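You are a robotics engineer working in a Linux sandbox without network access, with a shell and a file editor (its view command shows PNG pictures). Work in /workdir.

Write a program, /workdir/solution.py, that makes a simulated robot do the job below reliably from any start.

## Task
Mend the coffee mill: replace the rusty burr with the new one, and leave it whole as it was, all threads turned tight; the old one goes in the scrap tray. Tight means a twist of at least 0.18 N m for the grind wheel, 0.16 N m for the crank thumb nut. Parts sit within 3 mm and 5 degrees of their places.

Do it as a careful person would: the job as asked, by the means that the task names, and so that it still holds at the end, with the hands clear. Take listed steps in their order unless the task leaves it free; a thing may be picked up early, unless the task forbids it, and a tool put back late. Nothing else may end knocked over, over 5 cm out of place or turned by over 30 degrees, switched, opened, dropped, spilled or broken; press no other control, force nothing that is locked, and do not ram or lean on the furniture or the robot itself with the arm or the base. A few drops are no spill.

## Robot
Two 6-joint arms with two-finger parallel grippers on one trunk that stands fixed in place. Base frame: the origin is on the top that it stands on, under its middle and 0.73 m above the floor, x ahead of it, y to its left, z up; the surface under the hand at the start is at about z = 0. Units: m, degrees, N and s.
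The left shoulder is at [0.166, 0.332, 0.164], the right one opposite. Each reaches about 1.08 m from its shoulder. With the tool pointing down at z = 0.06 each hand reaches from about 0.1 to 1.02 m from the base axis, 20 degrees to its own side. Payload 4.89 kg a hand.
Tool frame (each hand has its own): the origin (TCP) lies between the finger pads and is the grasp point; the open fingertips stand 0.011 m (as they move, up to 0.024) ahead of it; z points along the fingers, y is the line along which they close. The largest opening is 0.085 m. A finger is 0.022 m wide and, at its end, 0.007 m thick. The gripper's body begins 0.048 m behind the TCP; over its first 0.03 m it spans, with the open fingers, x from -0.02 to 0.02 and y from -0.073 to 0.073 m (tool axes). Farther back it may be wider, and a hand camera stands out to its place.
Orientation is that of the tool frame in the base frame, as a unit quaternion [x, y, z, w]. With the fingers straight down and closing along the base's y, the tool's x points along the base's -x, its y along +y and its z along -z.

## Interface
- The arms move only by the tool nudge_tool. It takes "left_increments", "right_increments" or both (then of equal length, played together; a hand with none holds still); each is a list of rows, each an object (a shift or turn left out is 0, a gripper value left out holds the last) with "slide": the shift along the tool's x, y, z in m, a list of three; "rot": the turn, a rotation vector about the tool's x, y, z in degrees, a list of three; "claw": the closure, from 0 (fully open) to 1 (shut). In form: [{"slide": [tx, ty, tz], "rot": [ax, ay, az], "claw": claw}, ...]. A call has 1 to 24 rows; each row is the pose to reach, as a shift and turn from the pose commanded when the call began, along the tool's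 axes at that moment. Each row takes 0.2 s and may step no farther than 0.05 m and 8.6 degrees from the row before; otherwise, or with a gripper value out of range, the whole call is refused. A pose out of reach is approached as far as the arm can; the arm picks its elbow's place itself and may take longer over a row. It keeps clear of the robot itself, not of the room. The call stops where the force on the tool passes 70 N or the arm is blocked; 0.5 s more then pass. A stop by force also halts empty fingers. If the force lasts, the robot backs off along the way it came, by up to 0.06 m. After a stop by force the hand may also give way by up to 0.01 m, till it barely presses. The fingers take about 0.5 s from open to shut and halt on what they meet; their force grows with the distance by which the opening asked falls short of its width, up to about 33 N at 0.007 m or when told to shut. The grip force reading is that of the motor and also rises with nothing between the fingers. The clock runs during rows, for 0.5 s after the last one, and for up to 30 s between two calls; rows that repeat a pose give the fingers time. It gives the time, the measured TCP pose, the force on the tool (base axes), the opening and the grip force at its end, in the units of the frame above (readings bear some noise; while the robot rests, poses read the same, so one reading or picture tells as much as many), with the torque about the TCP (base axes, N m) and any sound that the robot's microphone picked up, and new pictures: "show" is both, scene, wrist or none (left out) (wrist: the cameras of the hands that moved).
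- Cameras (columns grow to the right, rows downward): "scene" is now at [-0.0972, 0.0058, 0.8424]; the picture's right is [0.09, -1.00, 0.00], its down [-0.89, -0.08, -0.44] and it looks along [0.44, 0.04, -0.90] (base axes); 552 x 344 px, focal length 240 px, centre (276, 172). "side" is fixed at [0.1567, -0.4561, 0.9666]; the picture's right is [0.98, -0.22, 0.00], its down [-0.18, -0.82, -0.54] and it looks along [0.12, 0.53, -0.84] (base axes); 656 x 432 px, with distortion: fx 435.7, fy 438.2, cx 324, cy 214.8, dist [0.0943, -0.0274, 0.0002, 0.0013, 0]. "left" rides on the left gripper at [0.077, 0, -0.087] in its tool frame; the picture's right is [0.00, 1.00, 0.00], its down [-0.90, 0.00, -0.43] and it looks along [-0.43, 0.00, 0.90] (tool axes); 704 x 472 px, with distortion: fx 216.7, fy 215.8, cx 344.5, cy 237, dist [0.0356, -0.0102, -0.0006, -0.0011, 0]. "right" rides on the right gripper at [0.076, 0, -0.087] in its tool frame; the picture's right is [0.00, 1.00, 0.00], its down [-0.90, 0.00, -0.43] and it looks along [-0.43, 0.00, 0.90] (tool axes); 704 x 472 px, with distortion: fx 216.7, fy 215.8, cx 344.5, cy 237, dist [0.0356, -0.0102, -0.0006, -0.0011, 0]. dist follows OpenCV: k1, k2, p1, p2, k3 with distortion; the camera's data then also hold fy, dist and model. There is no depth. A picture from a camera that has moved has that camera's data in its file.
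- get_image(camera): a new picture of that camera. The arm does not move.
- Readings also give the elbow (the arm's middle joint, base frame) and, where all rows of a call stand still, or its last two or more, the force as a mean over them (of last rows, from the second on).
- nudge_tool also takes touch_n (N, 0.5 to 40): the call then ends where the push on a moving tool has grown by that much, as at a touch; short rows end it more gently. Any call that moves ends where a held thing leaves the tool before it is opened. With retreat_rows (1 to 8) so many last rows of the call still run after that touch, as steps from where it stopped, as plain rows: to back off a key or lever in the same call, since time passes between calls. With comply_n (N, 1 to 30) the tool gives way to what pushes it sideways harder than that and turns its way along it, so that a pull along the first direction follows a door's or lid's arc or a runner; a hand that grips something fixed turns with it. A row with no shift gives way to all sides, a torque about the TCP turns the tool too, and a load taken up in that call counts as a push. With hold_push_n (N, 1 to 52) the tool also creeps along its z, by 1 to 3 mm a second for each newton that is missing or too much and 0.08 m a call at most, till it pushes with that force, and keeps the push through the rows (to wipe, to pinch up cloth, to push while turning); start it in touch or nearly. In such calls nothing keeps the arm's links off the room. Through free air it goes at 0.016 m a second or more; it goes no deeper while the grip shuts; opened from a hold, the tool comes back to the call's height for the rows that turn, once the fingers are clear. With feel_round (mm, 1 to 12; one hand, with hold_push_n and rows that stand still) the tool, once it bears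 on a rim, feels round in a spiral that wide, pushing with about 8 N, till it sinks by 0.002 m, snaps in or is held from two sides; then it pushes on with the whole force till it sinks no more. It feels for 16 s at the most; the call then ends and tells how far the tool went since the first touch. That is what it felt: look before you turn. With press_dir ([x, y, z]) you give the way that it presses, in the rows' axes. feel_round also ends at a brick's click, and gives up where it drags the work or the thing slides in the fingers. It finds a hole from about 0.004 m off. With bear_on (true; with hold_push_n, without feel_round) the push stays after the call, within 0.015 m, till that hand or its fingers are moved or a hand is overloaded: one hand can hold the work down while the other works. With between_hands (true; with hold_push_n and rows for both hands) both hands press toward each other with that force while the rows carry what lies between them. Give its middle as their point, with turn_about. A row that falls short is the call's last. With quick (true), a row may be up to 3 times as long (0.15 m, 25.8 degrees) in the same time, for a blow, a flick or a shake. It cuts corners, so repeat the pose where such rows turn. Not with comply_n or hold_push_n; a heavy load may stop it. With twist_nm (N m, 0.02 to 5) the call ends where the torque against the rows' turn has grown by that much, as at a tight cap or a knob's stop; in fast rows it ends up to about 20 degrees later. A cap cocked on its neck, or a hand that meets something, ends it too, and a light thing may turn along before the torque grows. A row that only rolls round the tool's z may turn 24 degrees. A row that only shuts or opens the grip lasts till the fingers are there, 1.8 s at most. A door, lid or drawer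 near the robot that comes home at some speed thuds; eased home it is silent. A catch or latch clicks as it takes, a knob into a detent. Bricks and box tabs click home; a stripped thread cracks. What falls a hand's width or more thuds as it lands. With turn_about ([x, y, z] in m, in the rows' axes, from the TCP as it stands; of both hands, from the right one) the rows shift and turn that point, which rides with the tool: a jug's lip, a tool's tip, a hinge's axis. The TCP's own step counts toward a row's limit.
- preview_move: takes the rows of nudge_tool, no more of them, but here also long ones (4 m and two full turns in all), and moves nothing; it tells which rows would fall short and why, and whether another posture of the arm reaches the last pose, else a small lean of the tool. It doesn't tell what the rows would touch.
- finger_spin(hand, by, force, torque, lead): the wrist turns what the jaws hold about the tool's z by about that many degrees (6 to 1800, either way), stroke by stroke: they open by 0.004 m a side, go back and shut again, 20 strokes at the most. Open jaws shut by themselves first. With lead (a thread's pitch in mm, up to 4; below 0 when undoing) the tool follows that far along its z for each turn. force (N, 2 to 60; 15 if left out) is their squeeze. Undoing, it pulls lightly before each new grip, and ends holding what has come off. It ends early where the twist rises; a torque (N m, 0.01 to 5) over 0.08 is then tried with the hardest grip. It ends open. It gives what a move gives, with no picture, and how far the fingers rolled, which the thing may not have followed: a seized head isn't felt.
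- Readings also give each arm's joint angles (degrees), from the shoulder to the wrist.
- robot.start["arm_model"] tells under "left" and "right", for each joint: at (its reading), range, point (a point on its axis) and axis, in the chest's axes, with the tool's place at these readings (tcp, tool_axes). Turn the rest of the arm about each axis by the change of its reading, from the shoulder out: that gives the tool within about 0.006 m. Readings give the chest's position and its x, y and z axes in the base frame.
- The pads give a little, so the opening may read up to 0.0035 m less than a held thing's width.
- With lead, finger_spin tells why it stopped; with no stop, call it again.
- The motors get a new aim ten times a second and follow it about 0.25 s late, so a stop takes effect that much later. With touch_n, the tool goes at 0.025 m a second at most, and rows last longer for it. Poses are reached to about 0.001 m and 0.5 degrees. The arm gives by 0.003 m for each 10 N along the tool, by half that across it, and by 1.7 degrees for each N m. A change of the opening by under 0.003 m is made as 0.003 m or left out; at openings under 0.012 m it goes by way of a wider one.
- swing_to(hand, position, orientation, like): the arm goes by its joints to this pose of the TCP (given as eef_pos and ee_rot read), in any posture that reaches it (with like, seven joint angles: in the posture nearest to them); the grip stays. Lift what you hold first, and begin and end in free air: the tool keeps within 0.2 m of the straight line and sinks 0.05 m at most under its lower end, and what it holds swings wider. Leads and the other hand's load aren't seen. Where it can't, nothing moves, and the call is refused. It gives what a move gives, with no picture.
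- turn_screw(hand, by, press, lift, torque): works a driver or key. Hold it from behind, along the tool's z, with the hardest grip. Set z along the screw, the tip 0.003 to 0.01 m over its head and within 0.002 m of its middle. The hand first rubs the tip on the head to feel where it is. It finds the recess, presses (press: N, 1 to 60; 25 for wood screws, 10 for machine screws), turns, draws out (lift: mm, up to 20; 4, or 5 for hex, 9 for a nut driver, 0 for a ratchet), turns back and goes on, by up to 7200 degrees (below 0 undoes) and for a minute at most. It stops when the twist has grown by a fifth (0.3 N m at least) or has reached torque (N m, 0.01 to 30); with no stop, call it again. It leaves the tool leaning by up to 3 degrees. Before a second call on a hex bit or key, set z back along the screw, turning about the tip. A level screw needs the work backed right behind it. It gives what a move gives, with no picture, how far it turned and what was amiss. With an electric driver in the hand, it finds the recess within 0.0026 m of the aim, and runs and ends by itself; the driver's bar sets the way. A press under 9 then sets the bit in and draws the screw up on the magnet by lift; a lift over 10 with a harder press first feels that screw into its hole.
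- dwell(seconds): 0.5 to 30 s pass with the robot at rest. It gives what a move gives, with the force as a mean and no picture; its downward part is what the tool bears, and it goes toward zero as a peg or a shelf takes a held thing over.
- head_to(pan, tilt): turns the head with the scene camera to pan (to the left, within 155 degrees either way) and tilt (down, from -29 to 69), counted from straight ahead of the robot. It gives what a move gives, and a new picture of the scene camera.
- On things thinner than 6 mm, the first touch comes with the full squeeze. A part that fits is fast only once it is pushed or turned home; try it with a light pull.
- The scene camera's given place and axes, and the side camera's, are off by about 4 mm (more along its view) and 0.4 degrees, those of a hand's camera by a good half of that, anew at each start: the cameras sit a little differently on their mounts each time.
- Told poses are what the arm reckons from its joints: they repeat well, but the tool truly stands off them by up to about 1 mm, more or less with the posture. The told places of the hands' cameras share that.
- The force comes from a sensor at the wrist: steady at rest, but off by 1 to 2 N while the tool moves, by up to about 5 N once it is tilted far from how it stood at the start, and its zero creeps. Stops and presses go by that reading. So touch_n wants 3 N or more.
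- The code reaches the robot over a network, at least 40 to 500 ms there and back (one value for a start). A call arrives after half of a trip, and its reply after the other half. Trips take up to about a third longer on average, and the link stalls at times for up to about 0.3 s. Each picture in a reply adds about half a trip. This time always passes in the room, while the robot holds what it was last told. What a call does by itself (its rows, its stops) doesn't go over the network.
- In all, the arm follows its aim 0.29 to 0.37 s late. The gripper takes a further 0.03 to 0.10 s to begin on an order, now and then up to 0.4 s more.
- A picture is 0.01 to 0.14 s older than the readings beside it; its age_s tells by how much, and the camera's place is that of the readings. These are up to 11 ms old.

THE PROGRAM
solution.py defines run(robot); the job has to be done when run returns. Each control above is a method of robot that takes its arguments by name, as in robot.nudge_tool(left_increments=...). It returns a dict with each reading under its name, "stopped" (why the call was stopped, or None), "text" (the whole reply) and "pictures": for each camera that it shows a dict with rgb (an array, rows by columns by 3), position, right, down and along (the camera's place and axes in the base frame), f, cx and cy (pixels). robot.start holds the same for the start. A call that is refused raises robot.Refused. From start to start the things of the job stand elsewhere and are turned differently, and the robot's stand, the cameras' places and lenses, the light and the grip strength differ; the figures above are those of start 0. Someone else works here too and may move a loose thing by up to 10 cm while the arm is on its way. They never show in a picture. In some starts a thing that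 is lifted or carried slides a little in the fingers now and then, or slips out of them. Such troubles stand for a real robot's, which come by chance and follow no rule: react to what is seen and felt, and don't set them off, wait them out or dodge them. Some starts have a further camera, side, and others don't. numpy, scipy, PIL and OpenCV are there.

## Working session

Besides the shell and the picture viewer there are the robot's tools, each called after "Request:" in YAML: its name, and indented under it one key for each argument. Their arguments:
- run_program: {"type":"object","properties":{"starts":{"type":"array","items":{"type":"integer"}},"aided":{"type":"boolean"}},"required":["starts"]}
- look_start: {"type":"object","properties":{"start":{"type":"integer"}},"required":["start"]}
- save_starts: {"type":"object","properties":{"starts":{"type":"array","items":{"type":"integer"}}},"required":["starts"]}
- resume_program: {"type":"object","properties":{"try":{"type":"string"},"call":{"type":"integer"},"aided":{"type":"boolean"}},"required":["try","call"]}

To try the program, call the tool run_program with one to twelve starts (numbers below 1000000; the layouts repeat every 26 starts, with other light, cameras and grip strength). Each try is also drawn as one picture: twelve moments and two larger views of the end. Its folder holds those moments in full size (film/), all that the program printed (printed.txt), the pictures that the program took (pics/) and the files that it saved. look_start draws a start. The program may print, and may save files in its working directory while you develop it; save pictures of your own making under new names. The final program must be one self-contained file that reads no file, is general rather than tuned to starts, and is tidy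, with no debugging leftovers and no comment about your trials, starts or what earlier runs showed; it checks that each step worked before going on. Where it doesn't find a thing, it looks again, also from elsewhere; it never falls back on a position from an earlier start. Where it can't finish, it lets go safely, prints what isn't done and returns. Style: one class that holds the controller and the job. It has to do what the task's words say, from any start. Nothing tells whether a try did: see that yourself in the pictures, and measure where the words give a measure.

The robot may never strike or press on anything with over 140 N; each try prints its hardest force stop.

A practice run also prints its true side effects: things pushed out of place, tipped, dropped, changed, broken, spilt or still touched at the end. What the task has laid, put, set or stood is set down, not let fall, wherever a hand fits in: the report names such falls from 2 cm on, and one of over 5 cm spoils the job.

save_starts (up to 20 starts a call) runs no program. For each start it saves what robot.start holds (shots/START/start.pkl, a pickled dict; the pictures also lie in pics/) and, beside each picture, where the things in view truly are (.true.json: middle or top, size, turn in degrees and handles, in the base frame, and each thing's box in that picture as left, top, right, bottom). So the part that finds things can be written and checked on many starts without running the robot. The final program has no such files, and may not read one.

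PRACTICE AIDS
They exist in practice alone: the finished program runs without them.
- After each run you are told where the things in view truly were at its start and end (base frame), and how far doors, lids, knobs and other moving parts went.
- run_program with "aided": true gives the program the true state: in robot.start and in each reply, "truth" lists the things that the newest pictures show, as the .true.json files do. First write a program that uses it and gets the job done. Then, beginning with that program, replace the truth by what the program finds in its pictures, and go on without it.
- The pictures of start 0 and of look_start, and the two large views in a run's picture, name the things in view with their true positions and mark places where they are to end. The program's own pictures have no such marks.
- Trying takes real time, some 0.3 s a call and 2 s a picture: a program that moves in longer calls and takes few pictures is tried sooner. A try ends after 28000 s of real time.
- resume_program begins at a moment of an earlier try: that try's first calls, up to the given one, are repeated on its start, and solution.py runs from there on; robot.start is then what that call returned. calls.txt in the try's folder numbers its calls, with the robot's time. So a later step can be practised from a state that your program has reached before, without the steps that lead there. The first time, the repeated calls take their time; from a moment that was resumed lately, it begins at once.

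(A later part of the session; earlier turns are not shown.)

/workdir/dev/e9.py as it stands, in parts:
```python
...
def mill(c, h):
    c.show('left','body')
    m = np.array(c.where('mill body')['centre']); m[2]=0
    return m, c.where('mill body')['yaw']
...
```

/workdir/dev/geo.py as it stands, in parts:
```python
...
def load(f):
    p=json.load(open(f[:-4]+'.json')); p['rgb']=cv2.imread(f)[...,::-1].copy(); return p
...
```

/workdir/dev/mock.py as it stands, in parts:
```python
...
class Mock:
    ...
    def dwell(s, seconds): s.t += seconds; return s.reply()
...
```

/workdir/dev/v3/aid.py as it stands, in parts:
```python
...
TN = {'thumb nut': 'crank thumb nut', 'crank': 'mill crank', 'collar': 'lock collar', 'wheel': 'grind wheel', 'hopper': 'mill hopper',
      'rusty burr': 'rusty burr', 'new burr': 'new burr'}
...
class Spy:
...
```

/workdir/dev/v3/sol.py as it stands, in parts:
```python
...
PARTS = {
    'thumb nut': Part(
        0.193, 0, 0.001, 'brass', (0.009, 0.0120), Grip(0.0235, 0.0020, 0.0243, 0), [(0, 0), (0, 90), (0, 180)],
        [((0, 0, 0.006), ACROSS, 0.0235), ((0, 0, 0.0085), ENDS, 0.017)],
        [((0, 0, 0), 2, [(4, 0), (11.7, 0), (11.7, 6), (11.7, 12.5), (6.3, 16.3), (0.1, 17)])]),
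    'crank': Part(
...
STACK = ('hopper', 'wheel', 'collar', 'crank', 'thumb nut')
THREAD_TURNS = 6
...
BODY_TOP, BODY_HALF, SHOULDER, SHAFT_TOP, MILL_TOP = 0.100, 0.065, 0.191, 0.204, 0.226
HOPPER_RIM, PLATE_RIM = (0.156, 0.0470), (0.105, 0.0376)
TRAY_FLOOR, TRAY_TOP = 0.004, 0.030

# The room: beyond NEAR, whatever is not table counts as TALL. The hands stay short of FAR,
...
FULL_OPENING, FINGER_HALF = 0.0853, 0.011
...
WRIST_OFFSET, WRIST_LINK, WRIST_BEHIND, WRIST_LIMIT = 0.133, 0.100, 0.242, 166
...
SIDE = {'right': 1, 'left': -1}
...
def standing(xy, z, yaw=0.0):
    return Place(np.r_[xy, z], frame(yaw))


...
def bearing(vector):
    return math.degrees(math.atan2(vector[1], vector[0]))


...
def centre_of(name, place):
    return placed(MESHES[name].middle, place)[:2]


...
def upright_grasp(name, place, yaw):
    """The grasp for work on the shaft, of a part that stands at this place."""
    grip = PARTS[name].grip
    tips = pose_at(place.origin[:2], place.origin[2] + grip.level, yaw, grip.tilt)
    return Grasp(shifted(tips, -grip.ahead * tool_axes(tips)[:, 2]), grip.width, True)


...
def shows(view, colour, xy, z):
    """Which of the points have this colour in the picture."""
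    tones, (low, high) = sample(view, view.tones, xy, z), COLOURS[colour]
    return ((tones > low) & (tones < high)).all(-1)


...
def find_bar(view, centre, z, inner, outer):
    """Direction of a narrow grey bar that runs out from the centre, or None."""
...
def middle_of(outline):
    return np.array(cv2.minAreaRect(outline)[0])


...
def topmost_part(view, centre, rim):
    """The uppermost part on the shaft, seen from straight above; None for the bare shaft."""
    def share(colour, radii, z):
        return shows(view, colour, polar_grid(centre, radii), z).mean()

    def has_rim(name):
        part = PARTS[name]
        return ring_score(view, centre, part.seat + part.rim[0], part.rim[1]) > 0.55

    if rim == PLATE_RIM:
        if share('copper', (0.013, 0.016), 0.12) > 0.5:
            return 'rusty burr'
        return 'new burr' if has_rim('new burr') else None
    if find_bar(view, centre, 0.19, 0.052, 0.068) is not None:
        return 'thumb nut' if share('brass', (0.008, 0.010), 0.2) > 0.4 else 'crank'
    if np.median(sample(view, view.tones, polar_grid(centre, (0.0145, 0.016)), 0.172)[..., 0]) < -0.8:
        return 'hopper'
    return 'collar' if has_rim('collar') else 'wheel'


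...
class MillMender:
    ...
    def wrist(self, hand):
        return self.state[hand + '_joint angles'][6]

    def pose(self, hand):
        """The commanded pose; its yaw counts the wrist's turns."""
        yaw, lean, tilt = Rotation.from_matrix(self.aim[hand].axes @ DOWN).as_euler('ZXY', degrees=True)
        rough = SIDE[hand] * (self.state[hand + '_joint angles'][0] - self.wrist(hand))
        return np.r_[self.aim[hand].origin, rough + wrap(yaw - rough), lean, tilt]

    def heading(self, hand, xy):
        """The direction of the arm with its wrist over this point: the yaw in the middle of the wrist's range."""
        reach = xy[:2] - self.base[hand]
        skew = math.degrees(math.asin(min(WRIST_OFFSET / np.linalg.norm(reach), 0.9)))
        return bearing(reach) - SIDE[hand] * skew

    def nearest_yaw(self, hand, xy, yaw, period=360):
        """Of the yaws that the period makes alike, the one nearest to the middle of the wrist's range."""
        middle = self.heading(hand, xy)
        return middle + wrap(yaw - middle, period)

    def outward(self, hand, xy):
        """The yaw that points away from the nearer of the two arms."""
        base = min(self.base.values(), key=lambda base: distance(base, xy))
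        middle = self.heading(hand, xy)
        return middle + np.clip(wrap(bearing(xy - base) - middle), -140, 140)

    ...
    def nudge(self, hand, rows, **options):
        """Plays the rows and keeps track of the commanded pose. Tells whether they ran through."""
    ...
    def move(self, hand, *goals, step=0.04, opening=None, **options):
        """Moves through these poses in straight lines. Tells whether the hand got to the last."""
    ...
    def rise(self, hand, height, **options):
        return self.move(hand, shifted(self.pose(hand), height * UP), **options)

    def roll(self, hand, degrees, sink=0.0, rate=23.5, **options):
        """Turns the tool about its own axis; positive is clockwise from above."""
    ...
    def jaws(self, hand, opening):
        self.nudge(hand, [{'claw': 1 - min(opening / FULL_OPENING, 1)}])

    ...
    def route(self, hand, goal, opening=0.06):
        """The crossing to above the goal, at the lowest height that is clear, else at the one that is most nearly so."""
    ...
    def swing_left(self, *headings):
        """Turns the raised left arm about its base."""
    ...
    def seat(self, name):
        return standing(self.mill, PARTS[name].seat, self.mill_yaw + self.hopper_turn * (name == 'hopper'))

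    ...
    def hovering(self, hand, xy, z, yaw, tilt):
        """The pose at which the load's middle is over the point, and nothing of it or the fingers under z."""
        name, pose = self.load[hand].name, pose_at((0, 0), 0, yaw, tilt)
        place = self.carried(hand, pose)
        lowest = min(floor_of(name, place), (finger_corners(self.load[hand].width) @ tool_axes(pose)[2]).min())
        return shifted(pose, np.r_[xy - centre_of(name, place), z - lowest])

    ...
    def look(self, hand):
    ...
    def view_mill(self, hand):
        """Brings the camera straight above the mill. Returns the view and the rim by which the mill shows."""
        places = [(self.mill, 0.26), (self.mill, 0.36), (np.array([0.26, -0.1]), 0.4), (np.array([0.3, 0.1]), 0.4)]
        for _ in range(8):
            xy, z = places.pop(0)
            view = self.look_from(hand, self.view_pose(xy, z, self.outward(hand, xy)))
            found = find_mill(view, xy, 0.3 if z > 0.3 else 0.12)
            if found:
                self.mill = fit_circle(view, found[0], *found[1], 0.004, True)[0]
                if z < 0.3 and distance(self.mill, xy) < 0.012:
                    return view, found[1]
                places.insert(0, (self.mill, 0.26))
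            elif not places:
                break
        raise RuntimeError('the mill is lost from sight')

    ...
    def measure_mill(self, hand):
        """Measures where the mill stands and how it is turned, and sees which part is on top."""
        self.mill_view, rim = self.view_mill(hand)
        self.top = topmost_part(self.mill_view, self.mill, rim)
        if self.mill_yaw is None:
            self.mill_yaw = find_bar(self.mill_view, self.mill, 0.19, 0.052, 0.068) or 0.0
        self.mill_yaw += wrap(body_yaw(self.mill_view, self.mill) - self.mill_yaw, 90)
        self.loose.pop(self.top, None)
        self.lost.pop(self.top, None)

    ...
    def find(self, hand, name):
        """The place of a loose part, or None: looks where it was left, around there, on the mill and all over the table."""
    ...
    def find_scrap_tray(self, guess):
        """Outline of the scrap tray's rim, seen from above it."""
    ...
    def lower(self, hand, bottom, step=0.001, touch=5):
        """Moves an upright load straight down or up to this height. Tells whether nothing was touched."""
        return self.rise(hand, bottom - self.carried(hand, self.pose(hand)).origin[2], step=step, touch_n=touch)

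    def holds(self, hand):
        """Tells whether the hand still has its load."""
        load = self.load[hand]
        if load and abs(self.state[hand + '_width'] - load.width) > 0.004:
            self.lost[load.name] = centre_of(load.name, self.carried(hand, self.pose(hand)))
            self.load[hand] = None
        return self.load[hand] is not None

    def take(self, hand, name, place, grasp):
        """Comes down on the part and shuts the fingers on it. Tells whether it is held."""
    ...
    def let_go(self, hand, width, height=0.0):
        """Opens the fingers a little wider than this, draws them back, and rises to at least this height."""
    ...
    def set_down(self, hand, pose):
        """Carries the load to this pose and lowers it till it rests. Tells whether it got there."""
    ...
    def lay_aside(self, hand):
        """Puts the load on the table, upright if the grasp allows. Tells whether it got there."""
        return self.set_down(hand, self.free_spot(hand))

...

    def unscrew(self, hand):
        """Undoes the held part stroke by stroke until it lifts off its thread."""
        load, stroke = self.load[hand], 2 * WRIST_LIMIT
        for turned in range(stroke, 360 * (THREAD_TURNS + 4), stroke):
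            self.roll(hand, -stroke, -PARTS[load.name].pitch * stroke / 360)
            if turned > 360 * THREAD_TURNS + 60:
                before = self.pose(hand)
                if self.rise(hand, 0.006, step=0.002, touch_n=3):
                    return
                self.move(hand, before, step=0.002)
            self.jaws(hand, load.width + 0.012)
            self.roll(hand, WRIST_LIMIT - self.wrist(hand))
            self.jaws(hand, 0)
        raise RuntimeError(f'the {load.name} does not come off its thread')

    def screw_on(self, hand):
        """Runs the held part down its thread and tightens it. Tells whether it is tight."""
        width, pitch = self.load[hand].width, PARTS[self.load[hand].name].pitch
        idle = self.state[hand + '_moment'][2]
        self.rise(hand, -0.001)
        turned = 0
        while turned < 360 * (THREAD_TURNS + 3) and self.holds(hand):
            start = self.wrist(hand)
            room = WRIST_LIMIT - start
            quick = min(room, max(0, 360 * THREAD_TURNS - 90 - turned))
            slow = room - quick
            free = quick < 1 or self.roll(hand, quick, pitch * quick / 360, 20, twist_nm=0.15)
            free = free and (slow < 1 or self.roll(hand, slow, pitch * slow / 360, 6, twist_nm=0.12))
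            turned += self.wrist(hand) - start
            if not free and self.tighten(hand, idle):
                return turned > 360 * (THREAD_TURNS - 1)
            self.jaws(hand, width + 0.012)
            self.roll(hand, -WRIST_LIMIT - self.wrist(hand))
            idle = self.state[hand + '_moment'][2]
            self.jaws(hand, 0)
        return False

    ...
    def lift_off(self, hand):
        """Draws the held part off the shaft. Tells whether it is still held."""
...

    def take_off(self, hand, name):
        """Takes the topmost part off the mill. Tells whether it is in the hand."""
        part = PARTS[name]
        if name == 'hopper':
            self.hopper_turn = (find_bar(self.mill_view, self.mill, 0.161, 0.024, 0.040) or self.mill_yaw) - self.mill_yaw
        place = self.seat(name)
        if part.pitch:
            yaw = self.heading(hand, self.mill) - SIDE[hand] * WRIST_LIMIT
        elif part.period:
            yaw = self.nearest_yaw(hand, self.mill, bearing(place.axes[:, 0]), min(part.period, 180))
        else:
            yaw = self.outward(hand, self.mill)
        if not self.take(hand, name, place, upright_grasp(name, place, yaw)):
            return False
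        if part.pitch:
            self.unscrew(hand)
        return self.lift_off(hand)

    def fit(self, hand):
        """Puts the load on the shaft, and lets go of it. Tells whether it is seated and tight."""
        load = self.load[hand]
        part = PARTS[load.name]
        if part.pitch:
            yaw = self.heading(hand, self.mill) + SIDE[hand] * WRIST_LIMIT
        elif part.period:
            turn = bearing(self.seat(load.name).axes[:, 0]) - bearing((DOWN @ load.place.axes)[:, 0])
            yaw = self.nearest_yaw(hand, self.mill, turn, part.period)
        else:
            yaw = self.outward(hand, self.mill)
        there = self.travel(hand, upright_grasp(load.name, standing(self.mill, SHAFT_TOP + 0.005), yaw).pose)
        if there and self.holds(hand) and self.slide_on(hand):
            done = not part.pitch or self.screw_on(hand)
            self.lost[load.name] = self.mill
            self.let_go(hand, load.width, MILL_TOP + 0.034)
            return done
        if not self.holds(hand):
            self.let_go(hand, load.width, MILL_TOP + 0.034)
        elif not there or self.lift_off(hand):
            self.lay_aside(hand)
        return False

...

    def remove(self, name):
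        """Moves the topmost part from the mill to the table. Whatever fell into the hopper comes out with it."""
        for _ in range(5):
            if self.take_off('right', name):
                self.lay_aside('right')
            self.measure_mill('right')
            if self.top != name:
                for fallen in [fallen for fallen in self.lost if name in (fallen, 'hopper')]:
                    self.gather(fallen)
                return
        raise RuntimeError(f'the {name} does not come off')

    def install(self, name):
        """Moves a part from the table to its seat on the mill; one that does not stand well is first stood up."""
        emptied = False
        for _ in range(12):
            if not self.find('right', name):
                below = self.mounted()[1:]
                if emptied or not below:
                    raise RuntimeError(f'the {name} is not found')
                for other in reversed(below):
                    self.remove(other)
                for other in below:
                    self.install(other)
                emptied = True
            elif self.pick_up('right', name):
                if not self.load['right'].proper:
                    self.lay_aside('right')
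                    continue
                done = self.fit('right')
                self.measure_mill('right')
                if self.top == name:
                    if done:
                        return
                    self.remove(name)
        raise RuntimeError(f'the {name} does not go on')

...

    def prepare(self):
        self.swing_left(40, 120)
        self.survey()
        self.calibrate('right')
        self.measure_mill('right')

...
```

Request:
run_program:
  starts: [135,141]
  aided: true

```text
start 135: the program ran to its end; ended at 416 s after 279 calls; force stops 0; side effects: none; picture: runs/029_start135/film.png
truly, at the start (base frame, m): coffee mill body middle [0.277, -0.079, 0.102], turned -72.0 degrees; new burr middle [0.243, -0.288, 0.02], turned -68.0 degrees; mill hopper middle [0.277, -0.079, 0.133], turned -72.0 degrees; lock collar middle [0.277, -0.08, 0.176], turned -72.0 degrees; mill crank middle [0.293, -0.126, 0.203], turned -72.0 degrees; grind wheel middle [0.277, -0.079, 0.168], turned -72.0 degrees; crank thumb nut middle [0.277, -0.079, 0.201], turned -72.0 degrees; rusty burr middle [0.277, -0.079, 0.119], turned -72.0 degrees; cmill scrap top [0.24, 0.424, 0.004], turned -103.0 degrees; coffee mill leaflet middle [0.618, 0.053, 0.133], turned -87.0 degrees
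truly, at the end (base frame, m): coffee mill body middle [0.297, -0.032, 0.102], turned 153.0 degrees; new burr middle [0.243, -0.288, 0.02], turned -68.0 degrees; mill hopper middle [0.297, -0.032, 0.133], turned 153.0 degrees; lock collar middle [0.298, -0.032, 0.177], turned 153.0 degrees; mill crank middle [0.252, -0.009, 0.2], turned 153.0 degrees; grind wheel middle [0.297, -0.032, 0.168], turned 154.0 degrees; crank thumb nut middle [0.3, 0.111, 0.009], turned 51.0 degrees; rusty burr middle [0.298, -0.032, 0.119], turned 152.0 degrees; cmill scrap top [0.24, 0.424, 0.004], turned -103.0 degrees; coffee mill drawer middle [0.306, -0.013, 0.028], slid to 0.0 (shut 0.0, open 0.06); coffee mill leaflet middle [0.618, 0.053, 0.133], turned -87.0 degrees; blue parts tray middle [0.243, -0.288, 0.006], turned -68.0 degrees
truly, parts that move: coffee mill drawer slides from 0 (shut) to 60 (open) mm: 0 at the start, 0 to 0 on the way, 0 at the end
105 MOVED mill crank [0.293, -0.127, 0.2] -72.0 -> [0.323, -0.103, 0.2] -25.0 tilt 4
thumb nut k0 top thumb nut z [0.199, 0.216] tilt 0 take True F-0.3 r0 M0.03 F-0.5 r0 M0.03 F0.1 r0 M0.04 F-0.3 r0 M0.04 F-0.7 r0 M0.04 F-0.3 r0 M0.02 F-0.6 r0 M0.02 F-0.6 r0 M0.01 F-0.6 r0 M0.05 F-0.5 r0 M0.04 F-0.8 r0 M0.01 [0.199, 0.216] mill -25.0
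114 mill err [0.2 1.1] yaw -90.2 top thumb nut / thumb nut
152 MOVED mill crank [0.321, -0.102, 0.2] -25.0 -> [0.325, -0.07, 0.2] 15.0 tilt 4
thumb nut k1 top thumb nut z [0.199, 0.216] tilt 0 take True F-0.2 r0 M0.05 F0.0 r0 M0.04 F-0.2 r0 M0.03 F-0.4 r0 M0.03 F-0.2 r0 M0.05 F-0.6 r0 M0.03 F-0.1 r0 M0.04 F-0.8 r0 M0.04 F-0.7 r0 M0.02 F-0.6 r0 M0.03 F-0.9 r0 M0.04 [0.199, 0.216] mill 15.0
160 mill err [0.2 1. ] yaw -90.2 top thumb nut / thumb nut
198 MOVED mill crank [0.324, -0.07, 0.2] 15.0 -> [0.293, -0.036, 0.2] 71.0 tilt 4
thumb nut k2 top thumb nut z [0.199, 0.216] tilt 0 take True F-1.0 r0 M0.05 F-0.3 r0 M0.05 F-0.4 r0 M0.03 F-0.8 r0 M0.03 F-0.3 r0 M0.02 F-0.5 r0 M0.01 F-0.6 r0 M0.01 F-0.8 r0 M0.04 F-0.3 r0 M0.01 F-0.9 r0 M0.02 F-1.1 r0 M0.05 [0.199, 0.216] mill 71.0
206 mill err [-0.1  0.3] yaw -179.2 top thumb nut / thumb nut
244 MOVED mill crank [0.292, -0.037, 0.2] 71.0 -> [0.251, -0.041, 0.2] 121.0 tilt 4
thumb nut k3 top thumb nut z [0.199, 0.216] tilt 0 take True F-0.1 r0 M0.01 F-0.5 r0 M0.03 F-1.0 r0 M0.02 F-0.5 r0 M0.02 F-1.2 r0 M0.02 F-0.8 r0 M0.03 F-0.8 r0 M0.05 F-0.4 r0 M0.04 F-0.9 r0 M0.04 F-0.5 r0 M0.03 F-0.4 r0 M0.01 [0.199, 0.216] mill 121.0
257 MOVED coffee mill body [0.277, -0.085, 0.102] 121.0 -> [0.297, -0.032, 0.102] 153.0 tilt 0
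257 MOVED mill hopper [0.277, -0.085, 0.133] 121.0 -> [0.297, -0.032, 0.133] 153.0 tilt 0
257 MOVED lock collar [0.277, -0.085, 0.177] 122.0 -> [0.297, -0.032, 0.177] 153.0 tilt 0
257 MOVED mill crank [0.251, -0.041, 0.2] 121.0 -> [0.252, -0.009, 0.2] 153.0 tilt 4
257 MOVED grind wheel [0.277, -0.085, 0.168] 122.0 -> [0.297, -0.032, 0.168] 154.0 tilt 0
257 MOVED rusty burr [0.277, -0.085, 0.119] 121.0 -> [0.298, -0.032, 0.119] 152.0 tilt 0
259 mill err [-0.2  0.9] yaw 90.5 top crank / crank
263 no grip on crank
265 mill err [-0.1  1.1] yaw 90.5 top crank / crank
269 no grip on collar
271 mill err [0. 1.] yaw 90.5 top crank / crank
276 no grip on wheel
279 mill err [0. 1.] yaw 90.8 top crank / crank

start 141: the program ran to its end; ended at 429 s after 279 calls; force stops 0; side effects: none; picture: runs/029_start141/film.png
truly, at the start (base frame, m): coffee mill body middle [0.187, -0.087, 0.102], turned -79.0 degrees; new burr middle [0.226, -0.39, 0.02], turned -59.0 degrees; mill hopper middle [0.187, -0.087, 0.133], turned -79.0 degrees; lock collar middle [0.187, -0.087, 0.176], turned -79.0 degrees; mill crank middle [0.197, -0.135, 0.203], turned -79.0 degrees; grind wheel middle [0.187, -0.087, 0.168], turned -79.0 degrees; crank thumb nut middle [0.187, -0.087, 0.201], turned -79.0 degrees; rusty burr middle [0.187, -0.087, 0.119], turned -79.0 degrees; cmill scrap top [0.266, 0.286, 0.004], turned -86.0 degrees; coffee mill leaflet middle [0.631, -0.07, 0.133], turned -98.0 degrees
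truly, at the end (base frame, m): coffee mill body middle [0.182, -0.096, 0.102], turned 150.0 degrees; new burr middle [0.226, -0.39, 0.02], turned -59.0 degrees; mill hopper middle [0.182, -0.096, 0.133], turned 150.0 degrees; lock collar middle [0.182, -0.096, 0.177], turned 150.0 degrees; mill crank middle [0.138, -0.07, 0.2], turned 150.0 degrees; grind wheel middle [0.182, -0.096, 0.168], turned 150.0 degrees; crank thumb nut middle [0.361, -0.1, 0.009], turned 27.0 degrees; rusty burr middle [0.182, -0.096, 0.119], turned 145.0 degrees; cmill scrap top [0.266, 0.286, 0.004], turned -86.0 degrees; coffee mill drawer middle [0.192, -0.078, 0.028], slid to 0.0003 (shut 0.0, open 0.06); scrap tray middle [0.266, 0.286, 0.015], turned -86.0 degrees; blue parts tray middle [0.226, -0.39, 0.006], turned -59.0 degrees
truly, parts that move: coffee mill drawer slides from 0 (shut) to 60 (open) mm: 0 at the start, 0 to 0.3 on the way, 0.3 at the end
2 F0.5 r0 M0.02 F0.4 r0 M0.01 F0.1 r0 M0.02 F0.5 r0 M0.01 F0.2 r0 M0.02 F0.0 r0 M0.01 F-0.1 r0 M0.01 F-0.2 r0 M0.00 F0.0 r0 M0.00 [0.199, 0.216] mill -54.0
114 MOVED coffee mill body [0.189, -0.088, 0.102] -54.0 -> [0.181, -0.084, 0.102] -51.0 tilt 0
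114 MOVED mill hopper [0.189, -0.088, 0.133] -54.0 -> [0.181, -0.084, 0.133] -51.0 tilt 0
114 MOVED lock collar [0.189, -0.088, 0.177] -53.0 -> [0.181, -0.084, 0.177] -51.0 tilt 0
114 MOVED grind wheel [0.189, -0.088, 0.168] -53.0 -> [0.181, -0.084, 0.168] -51.0 tilt 0
114 MOVED rusty burr [0.19, -0.088, 0.119] -54.0 -> [0.181, -0.084, 0.119] -55.0 tilt 0
152 MOVED mill crank [0.214, -0.123, 0.201] -51.0 -> [0.235, -0.072, 0.2] 16.0 tilt 4
thumb nut k1 top thumb nut z [0.199, 0.216] tilt 0 take True F0.2 r0 M0.02 F-0.4 r0 M0.02 F-0.1 r0 M0.01 F0.0 r0 M0.02 F0.2 r0 M0.01 F0.0 r0 M0.01 F-0.1 r0 M0.01 F-0.2 r0 M0.00 F0.0 r0 M0.01 F0.0 r0 M0.01 F-0.1 r0 M0.01 [0.199, 0.216] mill 16.0
161 mill err [0.9 0.4] yaw -89.8 top thumb nut / thumb nut
199 MOVED mill crank [0.23, -0.072, 0.201] 17.0 -> [0.191, -0.037, 0.2] 83.0 tilt 4
thumb nut k2 top thumb nut z [0.199, 0.216] tilt 0 take True F0.4 r0 M0.03 F0.5 r0 M0.01 F0.2 r0 M0.03 F0.3 r0 M0.03 F0.1 r0 M-0.01 F0.1 r0 M0.01 F-0.1 r0 M0.00 F0.3 r0 M0.01 F0.3 r0 M0.00 F0.5 r0 M0.01 F0.3 r0 M0.00 [0.199, 0.216] mill 83.0
208 MOVED coffee mill body [0.185, -0.088, 0.102] 83.0 -> [0.18, -0.095, 0.102] 86.0 tilt 0
208 MOVED mill hopper [0.185, -0.088, 0.133] 83.0 -> [0.18, -0.095, 0.133] 86.0 tilt 0
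208 MOVED lock collar [0.185, -0.088, 0.177] 83.0 -> [0.18, -0.095, 0.177] 86.0 tilt 0
208 MOVED mill crank [0.191, -0.037, 0.2] 83.0 -> [0.184, -0.044, 0.201] 85.0 tilt 4
208 MOVED grind wheel [0.185, -0.088, 0.168] 83.0 -> [0.18, -0.095, 0.168] 86.0 tilt 0
208 MOVED rusty burr [0.185, -0.088, 0.119] 79.0 -> [0.18, -0.095, 0.119] 81.0 tilt 0
208 mill err [1.  0.5] yaw 179.5 top thumb nut / thumb nut
246 MOVED mill crank [0.184, -0.044, 0.201] 85.0 -> [0.138, -0.07, 0.2] 150.0 tilt 4
thumb nut k3 top thumb nut z [0.199, 0.216] tilt 0 take True F0.2 r0 M0.02 F0.4 r0 M0.00 F0.3 r0 M0.02 F0.3 r0 M0.01 F0.5 r0 M0.02 F1.0 r0 M0.00 F0.6 r0 M0.01 F0.6 r0 M0.02 F0.0 r0 M-0.02 F0.2 r0 M-0.01 F0.0 r0 M0.00 [0.199, 0.216] mill 150.0
259 mill err [0.6 0.2] yaw 89.8 top crank / crank
263 no grip on crank
265 mill err [0.8 0.1] yaw 89.8 top crank / crank
269 no grip on collar
271 mill err [0.8 0.5] yaw 89.8 top crank / crank
276 no grip on wheel
279 mill err [0.8 0.3] yaw 89.8 top crank / crank
```

```bash
cd /workdir; cut -c1-170 runs/029_start135/calls.log | awk '$1>=66 && $1<=78 || $1>=103 && $1<=113 || $1>=243 && $1<=258'; echo; cut -c1-170 runs/028_start133/calls.log | awk '$1>=462 && $1<=466 || $1>=479 && $1<=486'
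```

```text
66 t134 thumb nut travel<view_mill<measure_mill r [0.3186 -0.014 0.2605] F[0 -0.9 -0.8] M[0.12 0.01 0.03] w59.9 j 41 -3 -16 
68 t139 thumb nut travel<take<trial r [0.2836 -0.0682 0.2443] F[0 0.3 -0.4] M[-0.06 -0.01 0.01] w38.0 j 39 -12 137 
69 t140 thumb nut travel<take<trial r [0.2772 -0.0787 0.241] F[0.9 0.2 -0.9] M[-0.05 0.16 0.02] w38.0 j 38 -14 166 
70 t142 thumb nut take<trial r [0.2769 -0.0785 0.2192] F[0.3 -0.4 -0.2] M[0.04 0.05 0.02] w38.0 j 38 -12 166 
71 t144 thumb nut jaws<take<trial r [0.277 -0.0786 0.2194] F[0.5 -0.5 0.5] M[0.02 -0.02 0.04] w23.6 j 38 -13 166 
72 t145 thumb nut trial r [0.277 -0.0786 0.2194] F[0.1 -0.4 -0.3] M[0.04 -0.04 0.04] w23.6 j 38 -13 166 stopped in row 2 (right hand): the force on the tool changed by as
73 t146 thumb nut trial r [0.277 -0.0786 0.2194] F[0 0.2 -0.2] M[-0.06 -0.02 0.04] w23.6 j 38 -13 166 
74 t147 thumb nut roll<trial r [0.277 -0.0786 0.219] F[0.3 -0.7 -0.5] M[0.11 0 0.03] w22.9 j 38 -13 158 stopped in row 3 (right hand): the torque grew by the amount asked
75 t148 thumb nut trial r [0.277 -0.0786 0.219] F[0 -1.2 -0.5] M[0.15 0.03 0.02] w22.9 j 38 -13 158 stopped in row 3 (right hand): the force on the tool changed by as muc
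76 t149 thumb nut trial r [0.277 -0.0786 0.219] F[0.4 -0.9 -0.5] M[0.13 0.04 0.01] w22.9 j 38 -13 158 
77 t150 thumb nut roll<trial r [0.2769 -0.0787 0.2189] F[0.2 -0.7 -0.1] M[0 0.05 0.03] w23.2 j 38 -13 152 stopped in row 3 (right hand): the torque grew by the amount ask
78 t151 thumb nut trial r [0.2769 -0.0787 0.2189] F[0.1 -0.3 0.1] M[-0.01 0.05 0.03] w23.2 j 38 -13 152 stopped in row 3 (right hand): the force on the tool changed by as
103 t178 thumb nut trial r [0.2767 -0.0794 0.2183] F[0.1 -0.5 -0.7] M[0.05 0.03 -0.01] w23.2 j 38 -12 114 
104 t180 thumb nut roll<trial r [0.2768 -0.0794 0.2182] F[1.1 0.2 -0.2] M[0 0.09 0.01] w23.2 j 38 -12 110 stopped in row 3 (right hand): the torque grew by the amount ask
106 t181 thumb nut lower<lift_off<trial r [0.2758 -0.079 0.2189] F[-3.4 1.1 0.2] M[-0.07 0.09 -0.01] w23.2 j 38 -13 110 stopped in row 3 (right hand): the force on the to
107 t182 thumb nut lower<lift_off<trial r [0.2771 -0.0789 0.2232] F[-0.9 -1.4 8.1] M[-0.06 0.16 0.03] w22.9 j 38 -13 110 stopped in row 3 (right hand): the force on the t
108 t184 thumb nut lower<lift_off<trial r [0.2771 -0.0789 0.228] F[0 0.4 -1.3] M[-0.06 0.01 0.02] w22.9 j 38 -13 110 
109 t185 thumb nut lower<trial r [0.2764 -0.0793 0.2383] F[0.4 0 -1.2] M[0 0.08 0.01] w22.9 j 38 -13 110 
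110 t186 thumb nut jaws<let_go<trial r [0.2764 -0.0793 0.2382] F[0.2 0 -0.6] M[0 0.06 0.01] w36.7 j 38 -13 110 
111 t187 thumb nut let_go<trial r [0.2765 -0.0792 0.2679] F[-0.3 -0.2 -0.4] M[0.02 -0.04 0] w36.7 j 38 -14 110 
113 t193 thumb nut travel<view_mill<measure_mill r [0.3185 -0.014 0.2577] F[-0.7 -0.6 -0.2] M[0.04 -0.07 0.02] w59.6 j 41 -2 -16 
243 t358 thumb nut roll<trial r [0.2767 -0.0837 0.2254] F[0.4 -0.5 -0.1] M[0.1 0.03 0.01] w23.2 j 38 -13 90 stopped in row 3 (right hand): the torque grew by the amount a
245 t360 thumb nut lower<lift_off<trial r [0.2764 -0.0844 0.2255] F[-0.8 -3.6 -0.6] M[0.06 0 -0.04] w23.2 j 38 -14 90 stopped in row 3 (right hand): the force on the tool
246 t361 thumb nut lower<lift_off<trial r [0.2767 -0.0841 0.2259] F[2 -2 -4.4] M[-0.03 0.01 0] w22.9 j 38 -14 90 stopped in row 4 (right hand): the force on the tool chan
247 t363 thumb nut lower<lift_off<trial r [0.2763 -0.0839 0.2393] F[0 -0.9 -13.1] M[0.07 0.04 -0.02] w22.9 j 38 -14 90 
249 t365 thumb nut travel<set_down<lay_aside r [0.2763 -0.0837 0.2611] F[0.5 -0.9 -13.2] M[0.07 0.09 0] w22.9 j 38 -15 90 
250 t369 thumb nut travel<set_down<lay_aside r [0.2989 0.1103 0.2613] F[0.3 -1.3 -0.9] M[0.16 0.07 0] w22.9 j 52 11 -0 
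251 t371 thumb nut travel<set_down<lay_aside r [0.2987 0.1104 0.0471] F[0.5 -0.9 -0.6] M[0.08 0.09 0.01] w22.9 j 52 24 -0 
252 t374 thumb nut set_down<lay_aside r [0.2984 0.1106 0.0265] F[0.4 -0.9 -0.4] M[0.11 0.07 0.01] w22.9 j 52 26 -0 stopped in row 13 (right hand): the force on the tool c
253 t376 thumb nut jaws<let_go<set_down r [0.2984 0.1107 0.0264] F[0.4 -1 -0.7] M[0.13 0.08 0.01] w36.7 j 52 26 -0 
254 t377 thumb nut let_go<set_down<lay_aside r [0.2984 0.1105 0.0562] F[1 -0.4 -0.7] M[0.02 0.17 0] w36.7 j 52 23 -0 
255 t378 thumb nut travel<view_mill<measure_mill r [0.2984 0.1104 0.0802] F[0.4 -0.3 -0.7] M[0.02 0.07 -0.01] w36.7 j 52 21 -0 
256 t380 thumb nut travel<view_mill<measure_mill r [0.3175 -0.0194 0.2605] F[0.3 -0.4 -1.4] M[0.03 0.06 -0.02] w59.9 j 41 -3 -16 
258 t382 thumb nut travel<view_mill<measure_mill r [0.3367 0.035 0.26] F[0 -0.2 -1.6] M[0.03 0.04 0.01] w59.9 j 44 4 -15 

462 t928 thumb nut travel<fit<install r [0.2067 -0.0999 0.235] F[-0.4 0.6 -0.3] M[-0.08 -0.03 0.04] w22.7 j 43 -22 -166 
464 t931 thumb nut lower<slide_on<fit r [0.2066 -0.1001 0.2324] F[-0.6 0.1 0.1] M[-0.1 0.04 0.04] w22.7 j 43 -22 -166 stopped in row 6 (right hand): the force on the tool
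465 t932 thumb nut wiggle<slide_on<fit r [0.2068 -0.1 0.2324] F[-4 -0.5 3.5] M[-0.11 0.09 0.03] w22.7 j 43 -22 -166 
466 t937 thumb nut wiggle<slide_on<fit r [0.207 -0.1003 0.2299] F[-0.7 0.7 -0.1] M[-0.04 -0.02 0.03] w22.7 j 43 -22 -166 
479 t972 thumb nut lower<slide_on<fit r [0.2076 -0.1 0.228] F[0.1 0.6 0.8] M[-0.05 0.01 0.03] w22.7 j 43 -22 -166 stopped in row 4 (right hand): the force on the tool cha
480 t974 thumb nut wiggle<slide_on<fit r [0.2076 -0.0999 0.228] F[-0.4 0 3] M[-0.04 0.03 0.02] w22.7 j 43 -22 -166 
481 t979 thumb nut wiggle<slide_on<fit r [0.2068 -0.0995 0.2281] F[-1.7 0.3 4.6] M[-0.04 -0.06 0.02] w22.7 j 43 -22 -166 
483 t982 thumb nut lower<lift_off<fit r [0.2065 -0.0997 0.2379] F[-0.2 0.2 -0.9] M[0 -0.01 0.02] w22.7 j 43 -22 -166 
485 t984 thumb nut travel<set_down<lay_aside r [0.2068 -0.0999 0.2597] F[0.3 0.2 -0.8] M[0 0.07 0.03] w22.7 j 43 -22 -166 
486 t989 thumb nut travel<set_down<lay_aside r [0.2204 0.0896 0.2597] F[-0.5 -0.2 -0.4] M[0.03 -0.06 0.03] w22.7 j 58 4 -0 
```

```bash
cd /workdir; cat > dev/v3/x1.py <<'EOF'


class X(Watched):
    PROBE = False
    def free(self):
        before = self.pose('right')
        if self.rise('right', 0.006, step=0.002, touch_n=3): return True
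        self.move('right', before, step=0.002); return False
    def yaws(self, name):
        self.look('right'); return '[%s z%.0f m%s]' % (self.T[TN[name]]['yaw'], self.T[TN[name]]['foot_top_z'][0] * 1000, self.T['coffee mill body']['yaw'])
    def trial(self, name, k):
        hand = 'right'; part = PARTS[name]; width = self.load[hand].width; M = lambda: self.state['right_moment'][2]
        self.lower(hand, SHAFT_TOP + 0.008, step=0.004, touch=20)
        self.let_go(hand, width, 0.26); self.robot.dwell(seconds=1)
        self.measure_mill(hand); t = self.T[TN[name]]
        out = '%s k%d z %s tilt %s' % (name, k, t['foot_top_z'], t['tilt'])
        if self.top != name: print(out); return False
        place = standing(self.mill, part.seat + 6 * part.pitch)
        yaw = self.heading(hand, self.mill) - 40
        ok = self.take(hand, name, place, upright_grasp(name, place, yaw)); out += ' take %s free %s' % (ok, self.free()) + self.yaws(name)
        if k % 2 == 0:
            r = self.roll(hand, 120, part.pitch / 3, 6, twist_nm=0.12); out += ' fwd r%d M%.2f' % (r, M()) + self.yaws(name)
            for i in range(5):
                r = self.roll(hand, -60, -part.pitch / 6, 6, twist_nm=0.12); f = self.free(); out += ' back r%d M%.2f f%d' % (r, M(), f) + self.yaws(name)
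                if f: break
        else:
            for i in range(4):
                self.rise(hand, -0.004, step=0.001); out += ' Fz%.0f' % self.state['right_force'][2]
                r = self.roll(hand, -30, 0, 5); out += ' back M%.2f' % M(); self.rise(hand, 0.004); f = self.free(); out += ' f%d' % f + self.yaws(name)
                if f: break
        print(out)
        return f and self.lift_off(hand)
    def mend(self):
        self.prepare()
        for name in STACK[:0:-1]:
            ok = self.take_off('right', name)
            if PARTS[name].pitch:
                for k in range(2):
                    if ok: ok = self.trial(name, k)
            if not ok: return
            self.lay_aside('right')
            self.measure_mill('right')
def run(robot):
    try:
        X(Spy(robot)).mend()
    except Exception:
        print(traceback.format_exc()[-700:])
EOF
cat dev/v3/sol.py dev/v3/aid.py dev/v3/x1.py > solution.py
```

```text
(no output)
```

Request:
run_program:
  starts: [135]
  aided: true

```text
start 135: the program ran to its end; ended at 417 s after 220 calls; force stops 0; side effects: none; picture: runs/030_start135/film.png
truly, at the start (base frame, m): coffee mill body middle [0.277, -0.079, 0.102], turned -72.0 degrees; new burr middle [0.243, -0.288, 0.02], turned -68.0 degrees; mill hopper middle [0.277, -0.079, 0.133], turned -72.0 degrees; lock collar middle [0.277, -0.08, 0.176], turned -72.0 degrees; mill crank middle [0.293, -0.126, 0.203], turned -72.0 degrees; grind wheel middle [0.277, -0.079, 0.168], turned -72.0 degrees; crank thumb nut middle [0.277, -0.079, 0.201], turned -72.0 degrees; rusty burr middle [0.277, -0.079, 0.119], turned -72.0 degrees; cmill scrap top [0.24, 0.424, 0.004], turned -103.0 degrees;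 coffee mill leaflet middle [0.618, 0.053, 0.133], turned -87.0 degrees
truly, at the end (base frame, m): coffee mill body middle [0.276, -0.077, 0.102], turned -67.0 degrees; new burr middle [0.243, -0.288, 0.02], turned -68.0 degrees; mill hopper middle [0.276, -0.077, 0.133], turned -67.0 degrees; lock collar middle [0.439, -0.35, 0.005], turned -99.0 degrees; mill crank middle [0.41, -0.27, 0.023], turned -178.0 degrees; grind wheel middle [0.521, -0.329, 0.005], turned 76.0 degrees; crank thumb nut middle [0.29, 0.119, 0.009], turned 134.0 degrees; rusty burr middle [0.276, -0.077, 0.119], turned -67.0 degrees; cmill scrap top [0.24, 0.424, 0.004], turned -103.0 degrees; coffee mill drawer middle [0.257, -0.085, 0.028], slid to 0.0 (shut 0.0, open 0.06); coffee mill leaflet middle [0.618, 0.053, 0.133], turned -87.0 degrees; blue parts tray middle [0.243, -0.288, 0.006], turned -68.0 degrees
truly, parts that move: coffee mill drawer slides from 0 (shut) to 60 (open) mm: 0 at the start, 0 to 0 on the way, 0 at the end
thumb nut k0 z [0.199, 0.216] tilt 0 take True free False[97.0 z199 m-71.0] fwd r1 M0.05[-21.0 z199 m-71.0] back r1 M-0.01 f0[39.0 z199 m-71.0] back r1 M-0.03 f1[99.0 z204 m-71.0]
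thumb nut k1 z [0.199, 0.216] tilt 0 take True free False[106.0 z199 m-71.0] Fz7 back M-0.04 f1[109.0 z207 m-71.0]
125 MOVED mill crank [0.293, -0.127, 0.2] -71.0 -> [0.41, -0.27, 0.023] -178.0 tilt 0
139 MOVED lock collar [0.277, -0.079, 0.177] -71.0 -> [0.439, -0.35, 0.005] -99.0 tilt 0
wheel k0 z [0.172, 0.181] tilt 0 take True free False[97.0 z172 m-71.0] fwd r1 M0.04[-23.0 z172 m-71.0] back r1 M-0.03 f0[37.0 z172 m-71.0] back r1 M0.00 f1[98.0 z178 m-71.0]
wheel k1 z [0.172, 0.181] tilt 0 take True free False[105.0 z172 m-71.0] Fz10 back M-0.10 f1[110.0 z181 m-67.0]
```

```bash
cd /workdir; python - <<'EOF'
s=open('dev/v3/sol.py').read()
old=s[s.index("    def unscrew(self, hand):"):s.index("    def screw_on(self")]
new='''    def unscrew(self, hand, again):
        """Undoes the held part stroke by stroke until it lifts off its thread.

        On a second go it may have fallen back and be caught on the thread's start, so it is first turned forward."""
        load, pitch, turned = self.load[hand], PARTS[self.load[hand].name].pitch, 0
        if again:
            self.roll(hand, 90, pitch / 4, 6, twist_nm=0.12)
        while turned < 360 * (THREAD_TURNS + 3):
            stroke = WRIST_LIMIT + self.wrist(hand)
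            self.roll(hand, -stroke, -pitch * stroke / 360)
            turned += stroke
            if again or turned > 360 * THREAD_TURNS + 60:
                before = self.pose(hand)
                if self.rise(hand, 0.006, step=0.002, touch_n=3):
                    return
                self.move(hand, before, step=0.002)
            self.jaws(hand, load.width + 0.012)
            self.roll(hand, WRIST_LIMIT - self.wrist(hand))
            self.jaws(hand, 0)
        raise RuntimeError(f'the {load.name} does not come off its thread')

'''
s=s.replace(old,new)
old=s[s.index("    def take_off(self, hand, name):"):s.index("    def fit(self, hand):")]
new='''    def take_off(self, hand, name, again=False):
        """Takes the topmost part off the mill. Tells whether it is in the hand."""
        part, place = PARTS[name], self.seat(name)
        bar = find_bar(self.mill_view, self.mill, *BARS[name]) if name in BARS else None
        if bar is not None:
            place = standing(self.mill, part.seat, bar)
            if name == 'hopper' and not again:
                self.hopper_turn = bar - self.mill_yaw
        if part.pitch:
            yaw = self.heading(hand, self.mill) - SIDE[hand] * (WRIST_LIMIT - 90 * again)
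        elif part.period:
            yaw = self.nearest_yaw(hand, self.mill, bearing(place.axes[:, 0]), min(part.period, 180))
        else:
            yaw = self.outward(hand, self.mill)
        if not self.take(hand, name, place, upright_grasp(name, place, yaw)):
            return False
        if part.pitch:
            self.unscrew(hand, again)
        return self.lift_off(hand)

'''
s=s.replace(old,new)
s=s.replace("""TRAY_FLOOR, TRAY_TOP = 0.004, 0.030
""","""# Height, inner and outer radius at which the bar of a mounted part shows.
BARS = {'crank': (0.190, 0.052, 0.068), 'hopper': (0.161, 0.024, 0.040)}
TRAY_FLOOR, TRAY_TOP = 0.004, 0.030
""")
s=s.replace("find_bar(view, centre, 0.19, 0.052, 0.068)","find_bar(view, centre, *BARS['crank'])")
s=s.replace("find_bar(self.mill_view, self.mill, 0.19, 0.052, 0.068)","find_bar(self.mill_view, self.mill, *BARS['crank'])")
s=s.replace("standing(self.mill, SHAFT_TOP + 0.005), yaw)","standing(self.mill, SHAFT_TOP + 0.009), yaw)")
s=s.replace('''    def remove(self, name):
        """Moves the topmost part from the mill to the table. Whatever fell into the hopper comes out with it."""
        for _ in range(5):
            if self.take_off('right', name):
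''','''    def remove(self, name, again=False):
        """Moves the topmost part from the mill to the table. Whatever fell into the hopper comes out with it."""
        for attempt in range(6):
            if self.take_off('right', name, again or attempt > 0):
''')
s=s.replace('''                    if done:
                        return
                    self.remove(name)
''','''                    if done:
                        return
                    self.remove(name, True)
''')
old=s[s.index("        for _ in range(8):\n            if (self.take_off if self.top"):s.index("    def prepare(self):")]
new='''        for attempt in range(8):
            laid = False
            if (self.take_off if self.top == name else self.pick_up)('left', name):
                tray = self.find_scrap_tray(middle_of(tray))
                xy = middle_of(tray)
                laid = self.holds('left') and self.set_down('left', self.hovering('left', xy, 0.024, self.outward('left', xy), 30))
            if laid:
                self.top = None
            elif self.top == name:
                self.measure_mill('left')
            if self.top != name:
                place = self.find('left', name)
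                if not place:
                    raise RuntimeError('the rusty burr is not found')
                if (laid or attempt > 3) and cv2.pointPolygonTest(tray, tuple(centre_of(name, place)), True) > 0.012:
                    self.swing_left(30, 120)
                    return
        raise RuntimeError('the rusty burr does not get into the scrap tray')

'''
s=s.replace(old,new)
open('dev/v3/sol.py','w').write(s)
EOF
cat > dev/v3/drop.py <<'EOF'


class Dropper(Watched):
    PROBE = False
    CHANCE = {'thumb nut': 0.3, 'crank': 0.3, 'collar': 0.3, 'wheel': 0.3, 'hopper': 0.3, 'rusty burr': 0.3, 'new burr': 0.5}
    def __init__(self, robot):
        super().__init__(robot); self.rng = np.random.default_rng(int(abs(self.state['right_eef_pos'][0]) * 1e5 + self.state['left_eef_pos'][1] * 1e4 + SEED) % 9973); self.dropped = {}
    def travel(self, hand, goal, opening=None):
        load = self.load[hand]
        if load and self.holds(hand) and self.dropped.get(load.name, 0) < 1 and self.rng.random() < self.CHANCE[load.name]:
            self.dropped[load.name] = self.dropped.get(load.name, 0) + 1
            poses = self.route(hand, goal, self.state[hand + '_width']); k = self.rng.integers(1, max(2, len(poses) - 1))
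            self.move(hand, poses[0])
            if k > 6: self.move(hand, *poses[1:k - 3], step=0.046)
            rows = self.rows(hand, poses[k - 3 if k > 6 else 1:k + 2]); rows[-min(2, len(rows))]['claw'] = 1 - (load.width + 0.025) / FULL_OPENING
            self.nudge(hand, rows); self.jaws(hand, 0)
            return False
        return super().travel(hand, goal, opening)

SEED = 0
def run(robot):
    try:
        Dropper(Spy(robot)).mend()
    except Exception:
        print(traceback.format_exc()[-700:])
EOF
cat dev/v3/sol.py dev/v3/aid.py dev/v3/drop.py > solution.py; python -c "import solution"
```

```text
(no output)
```

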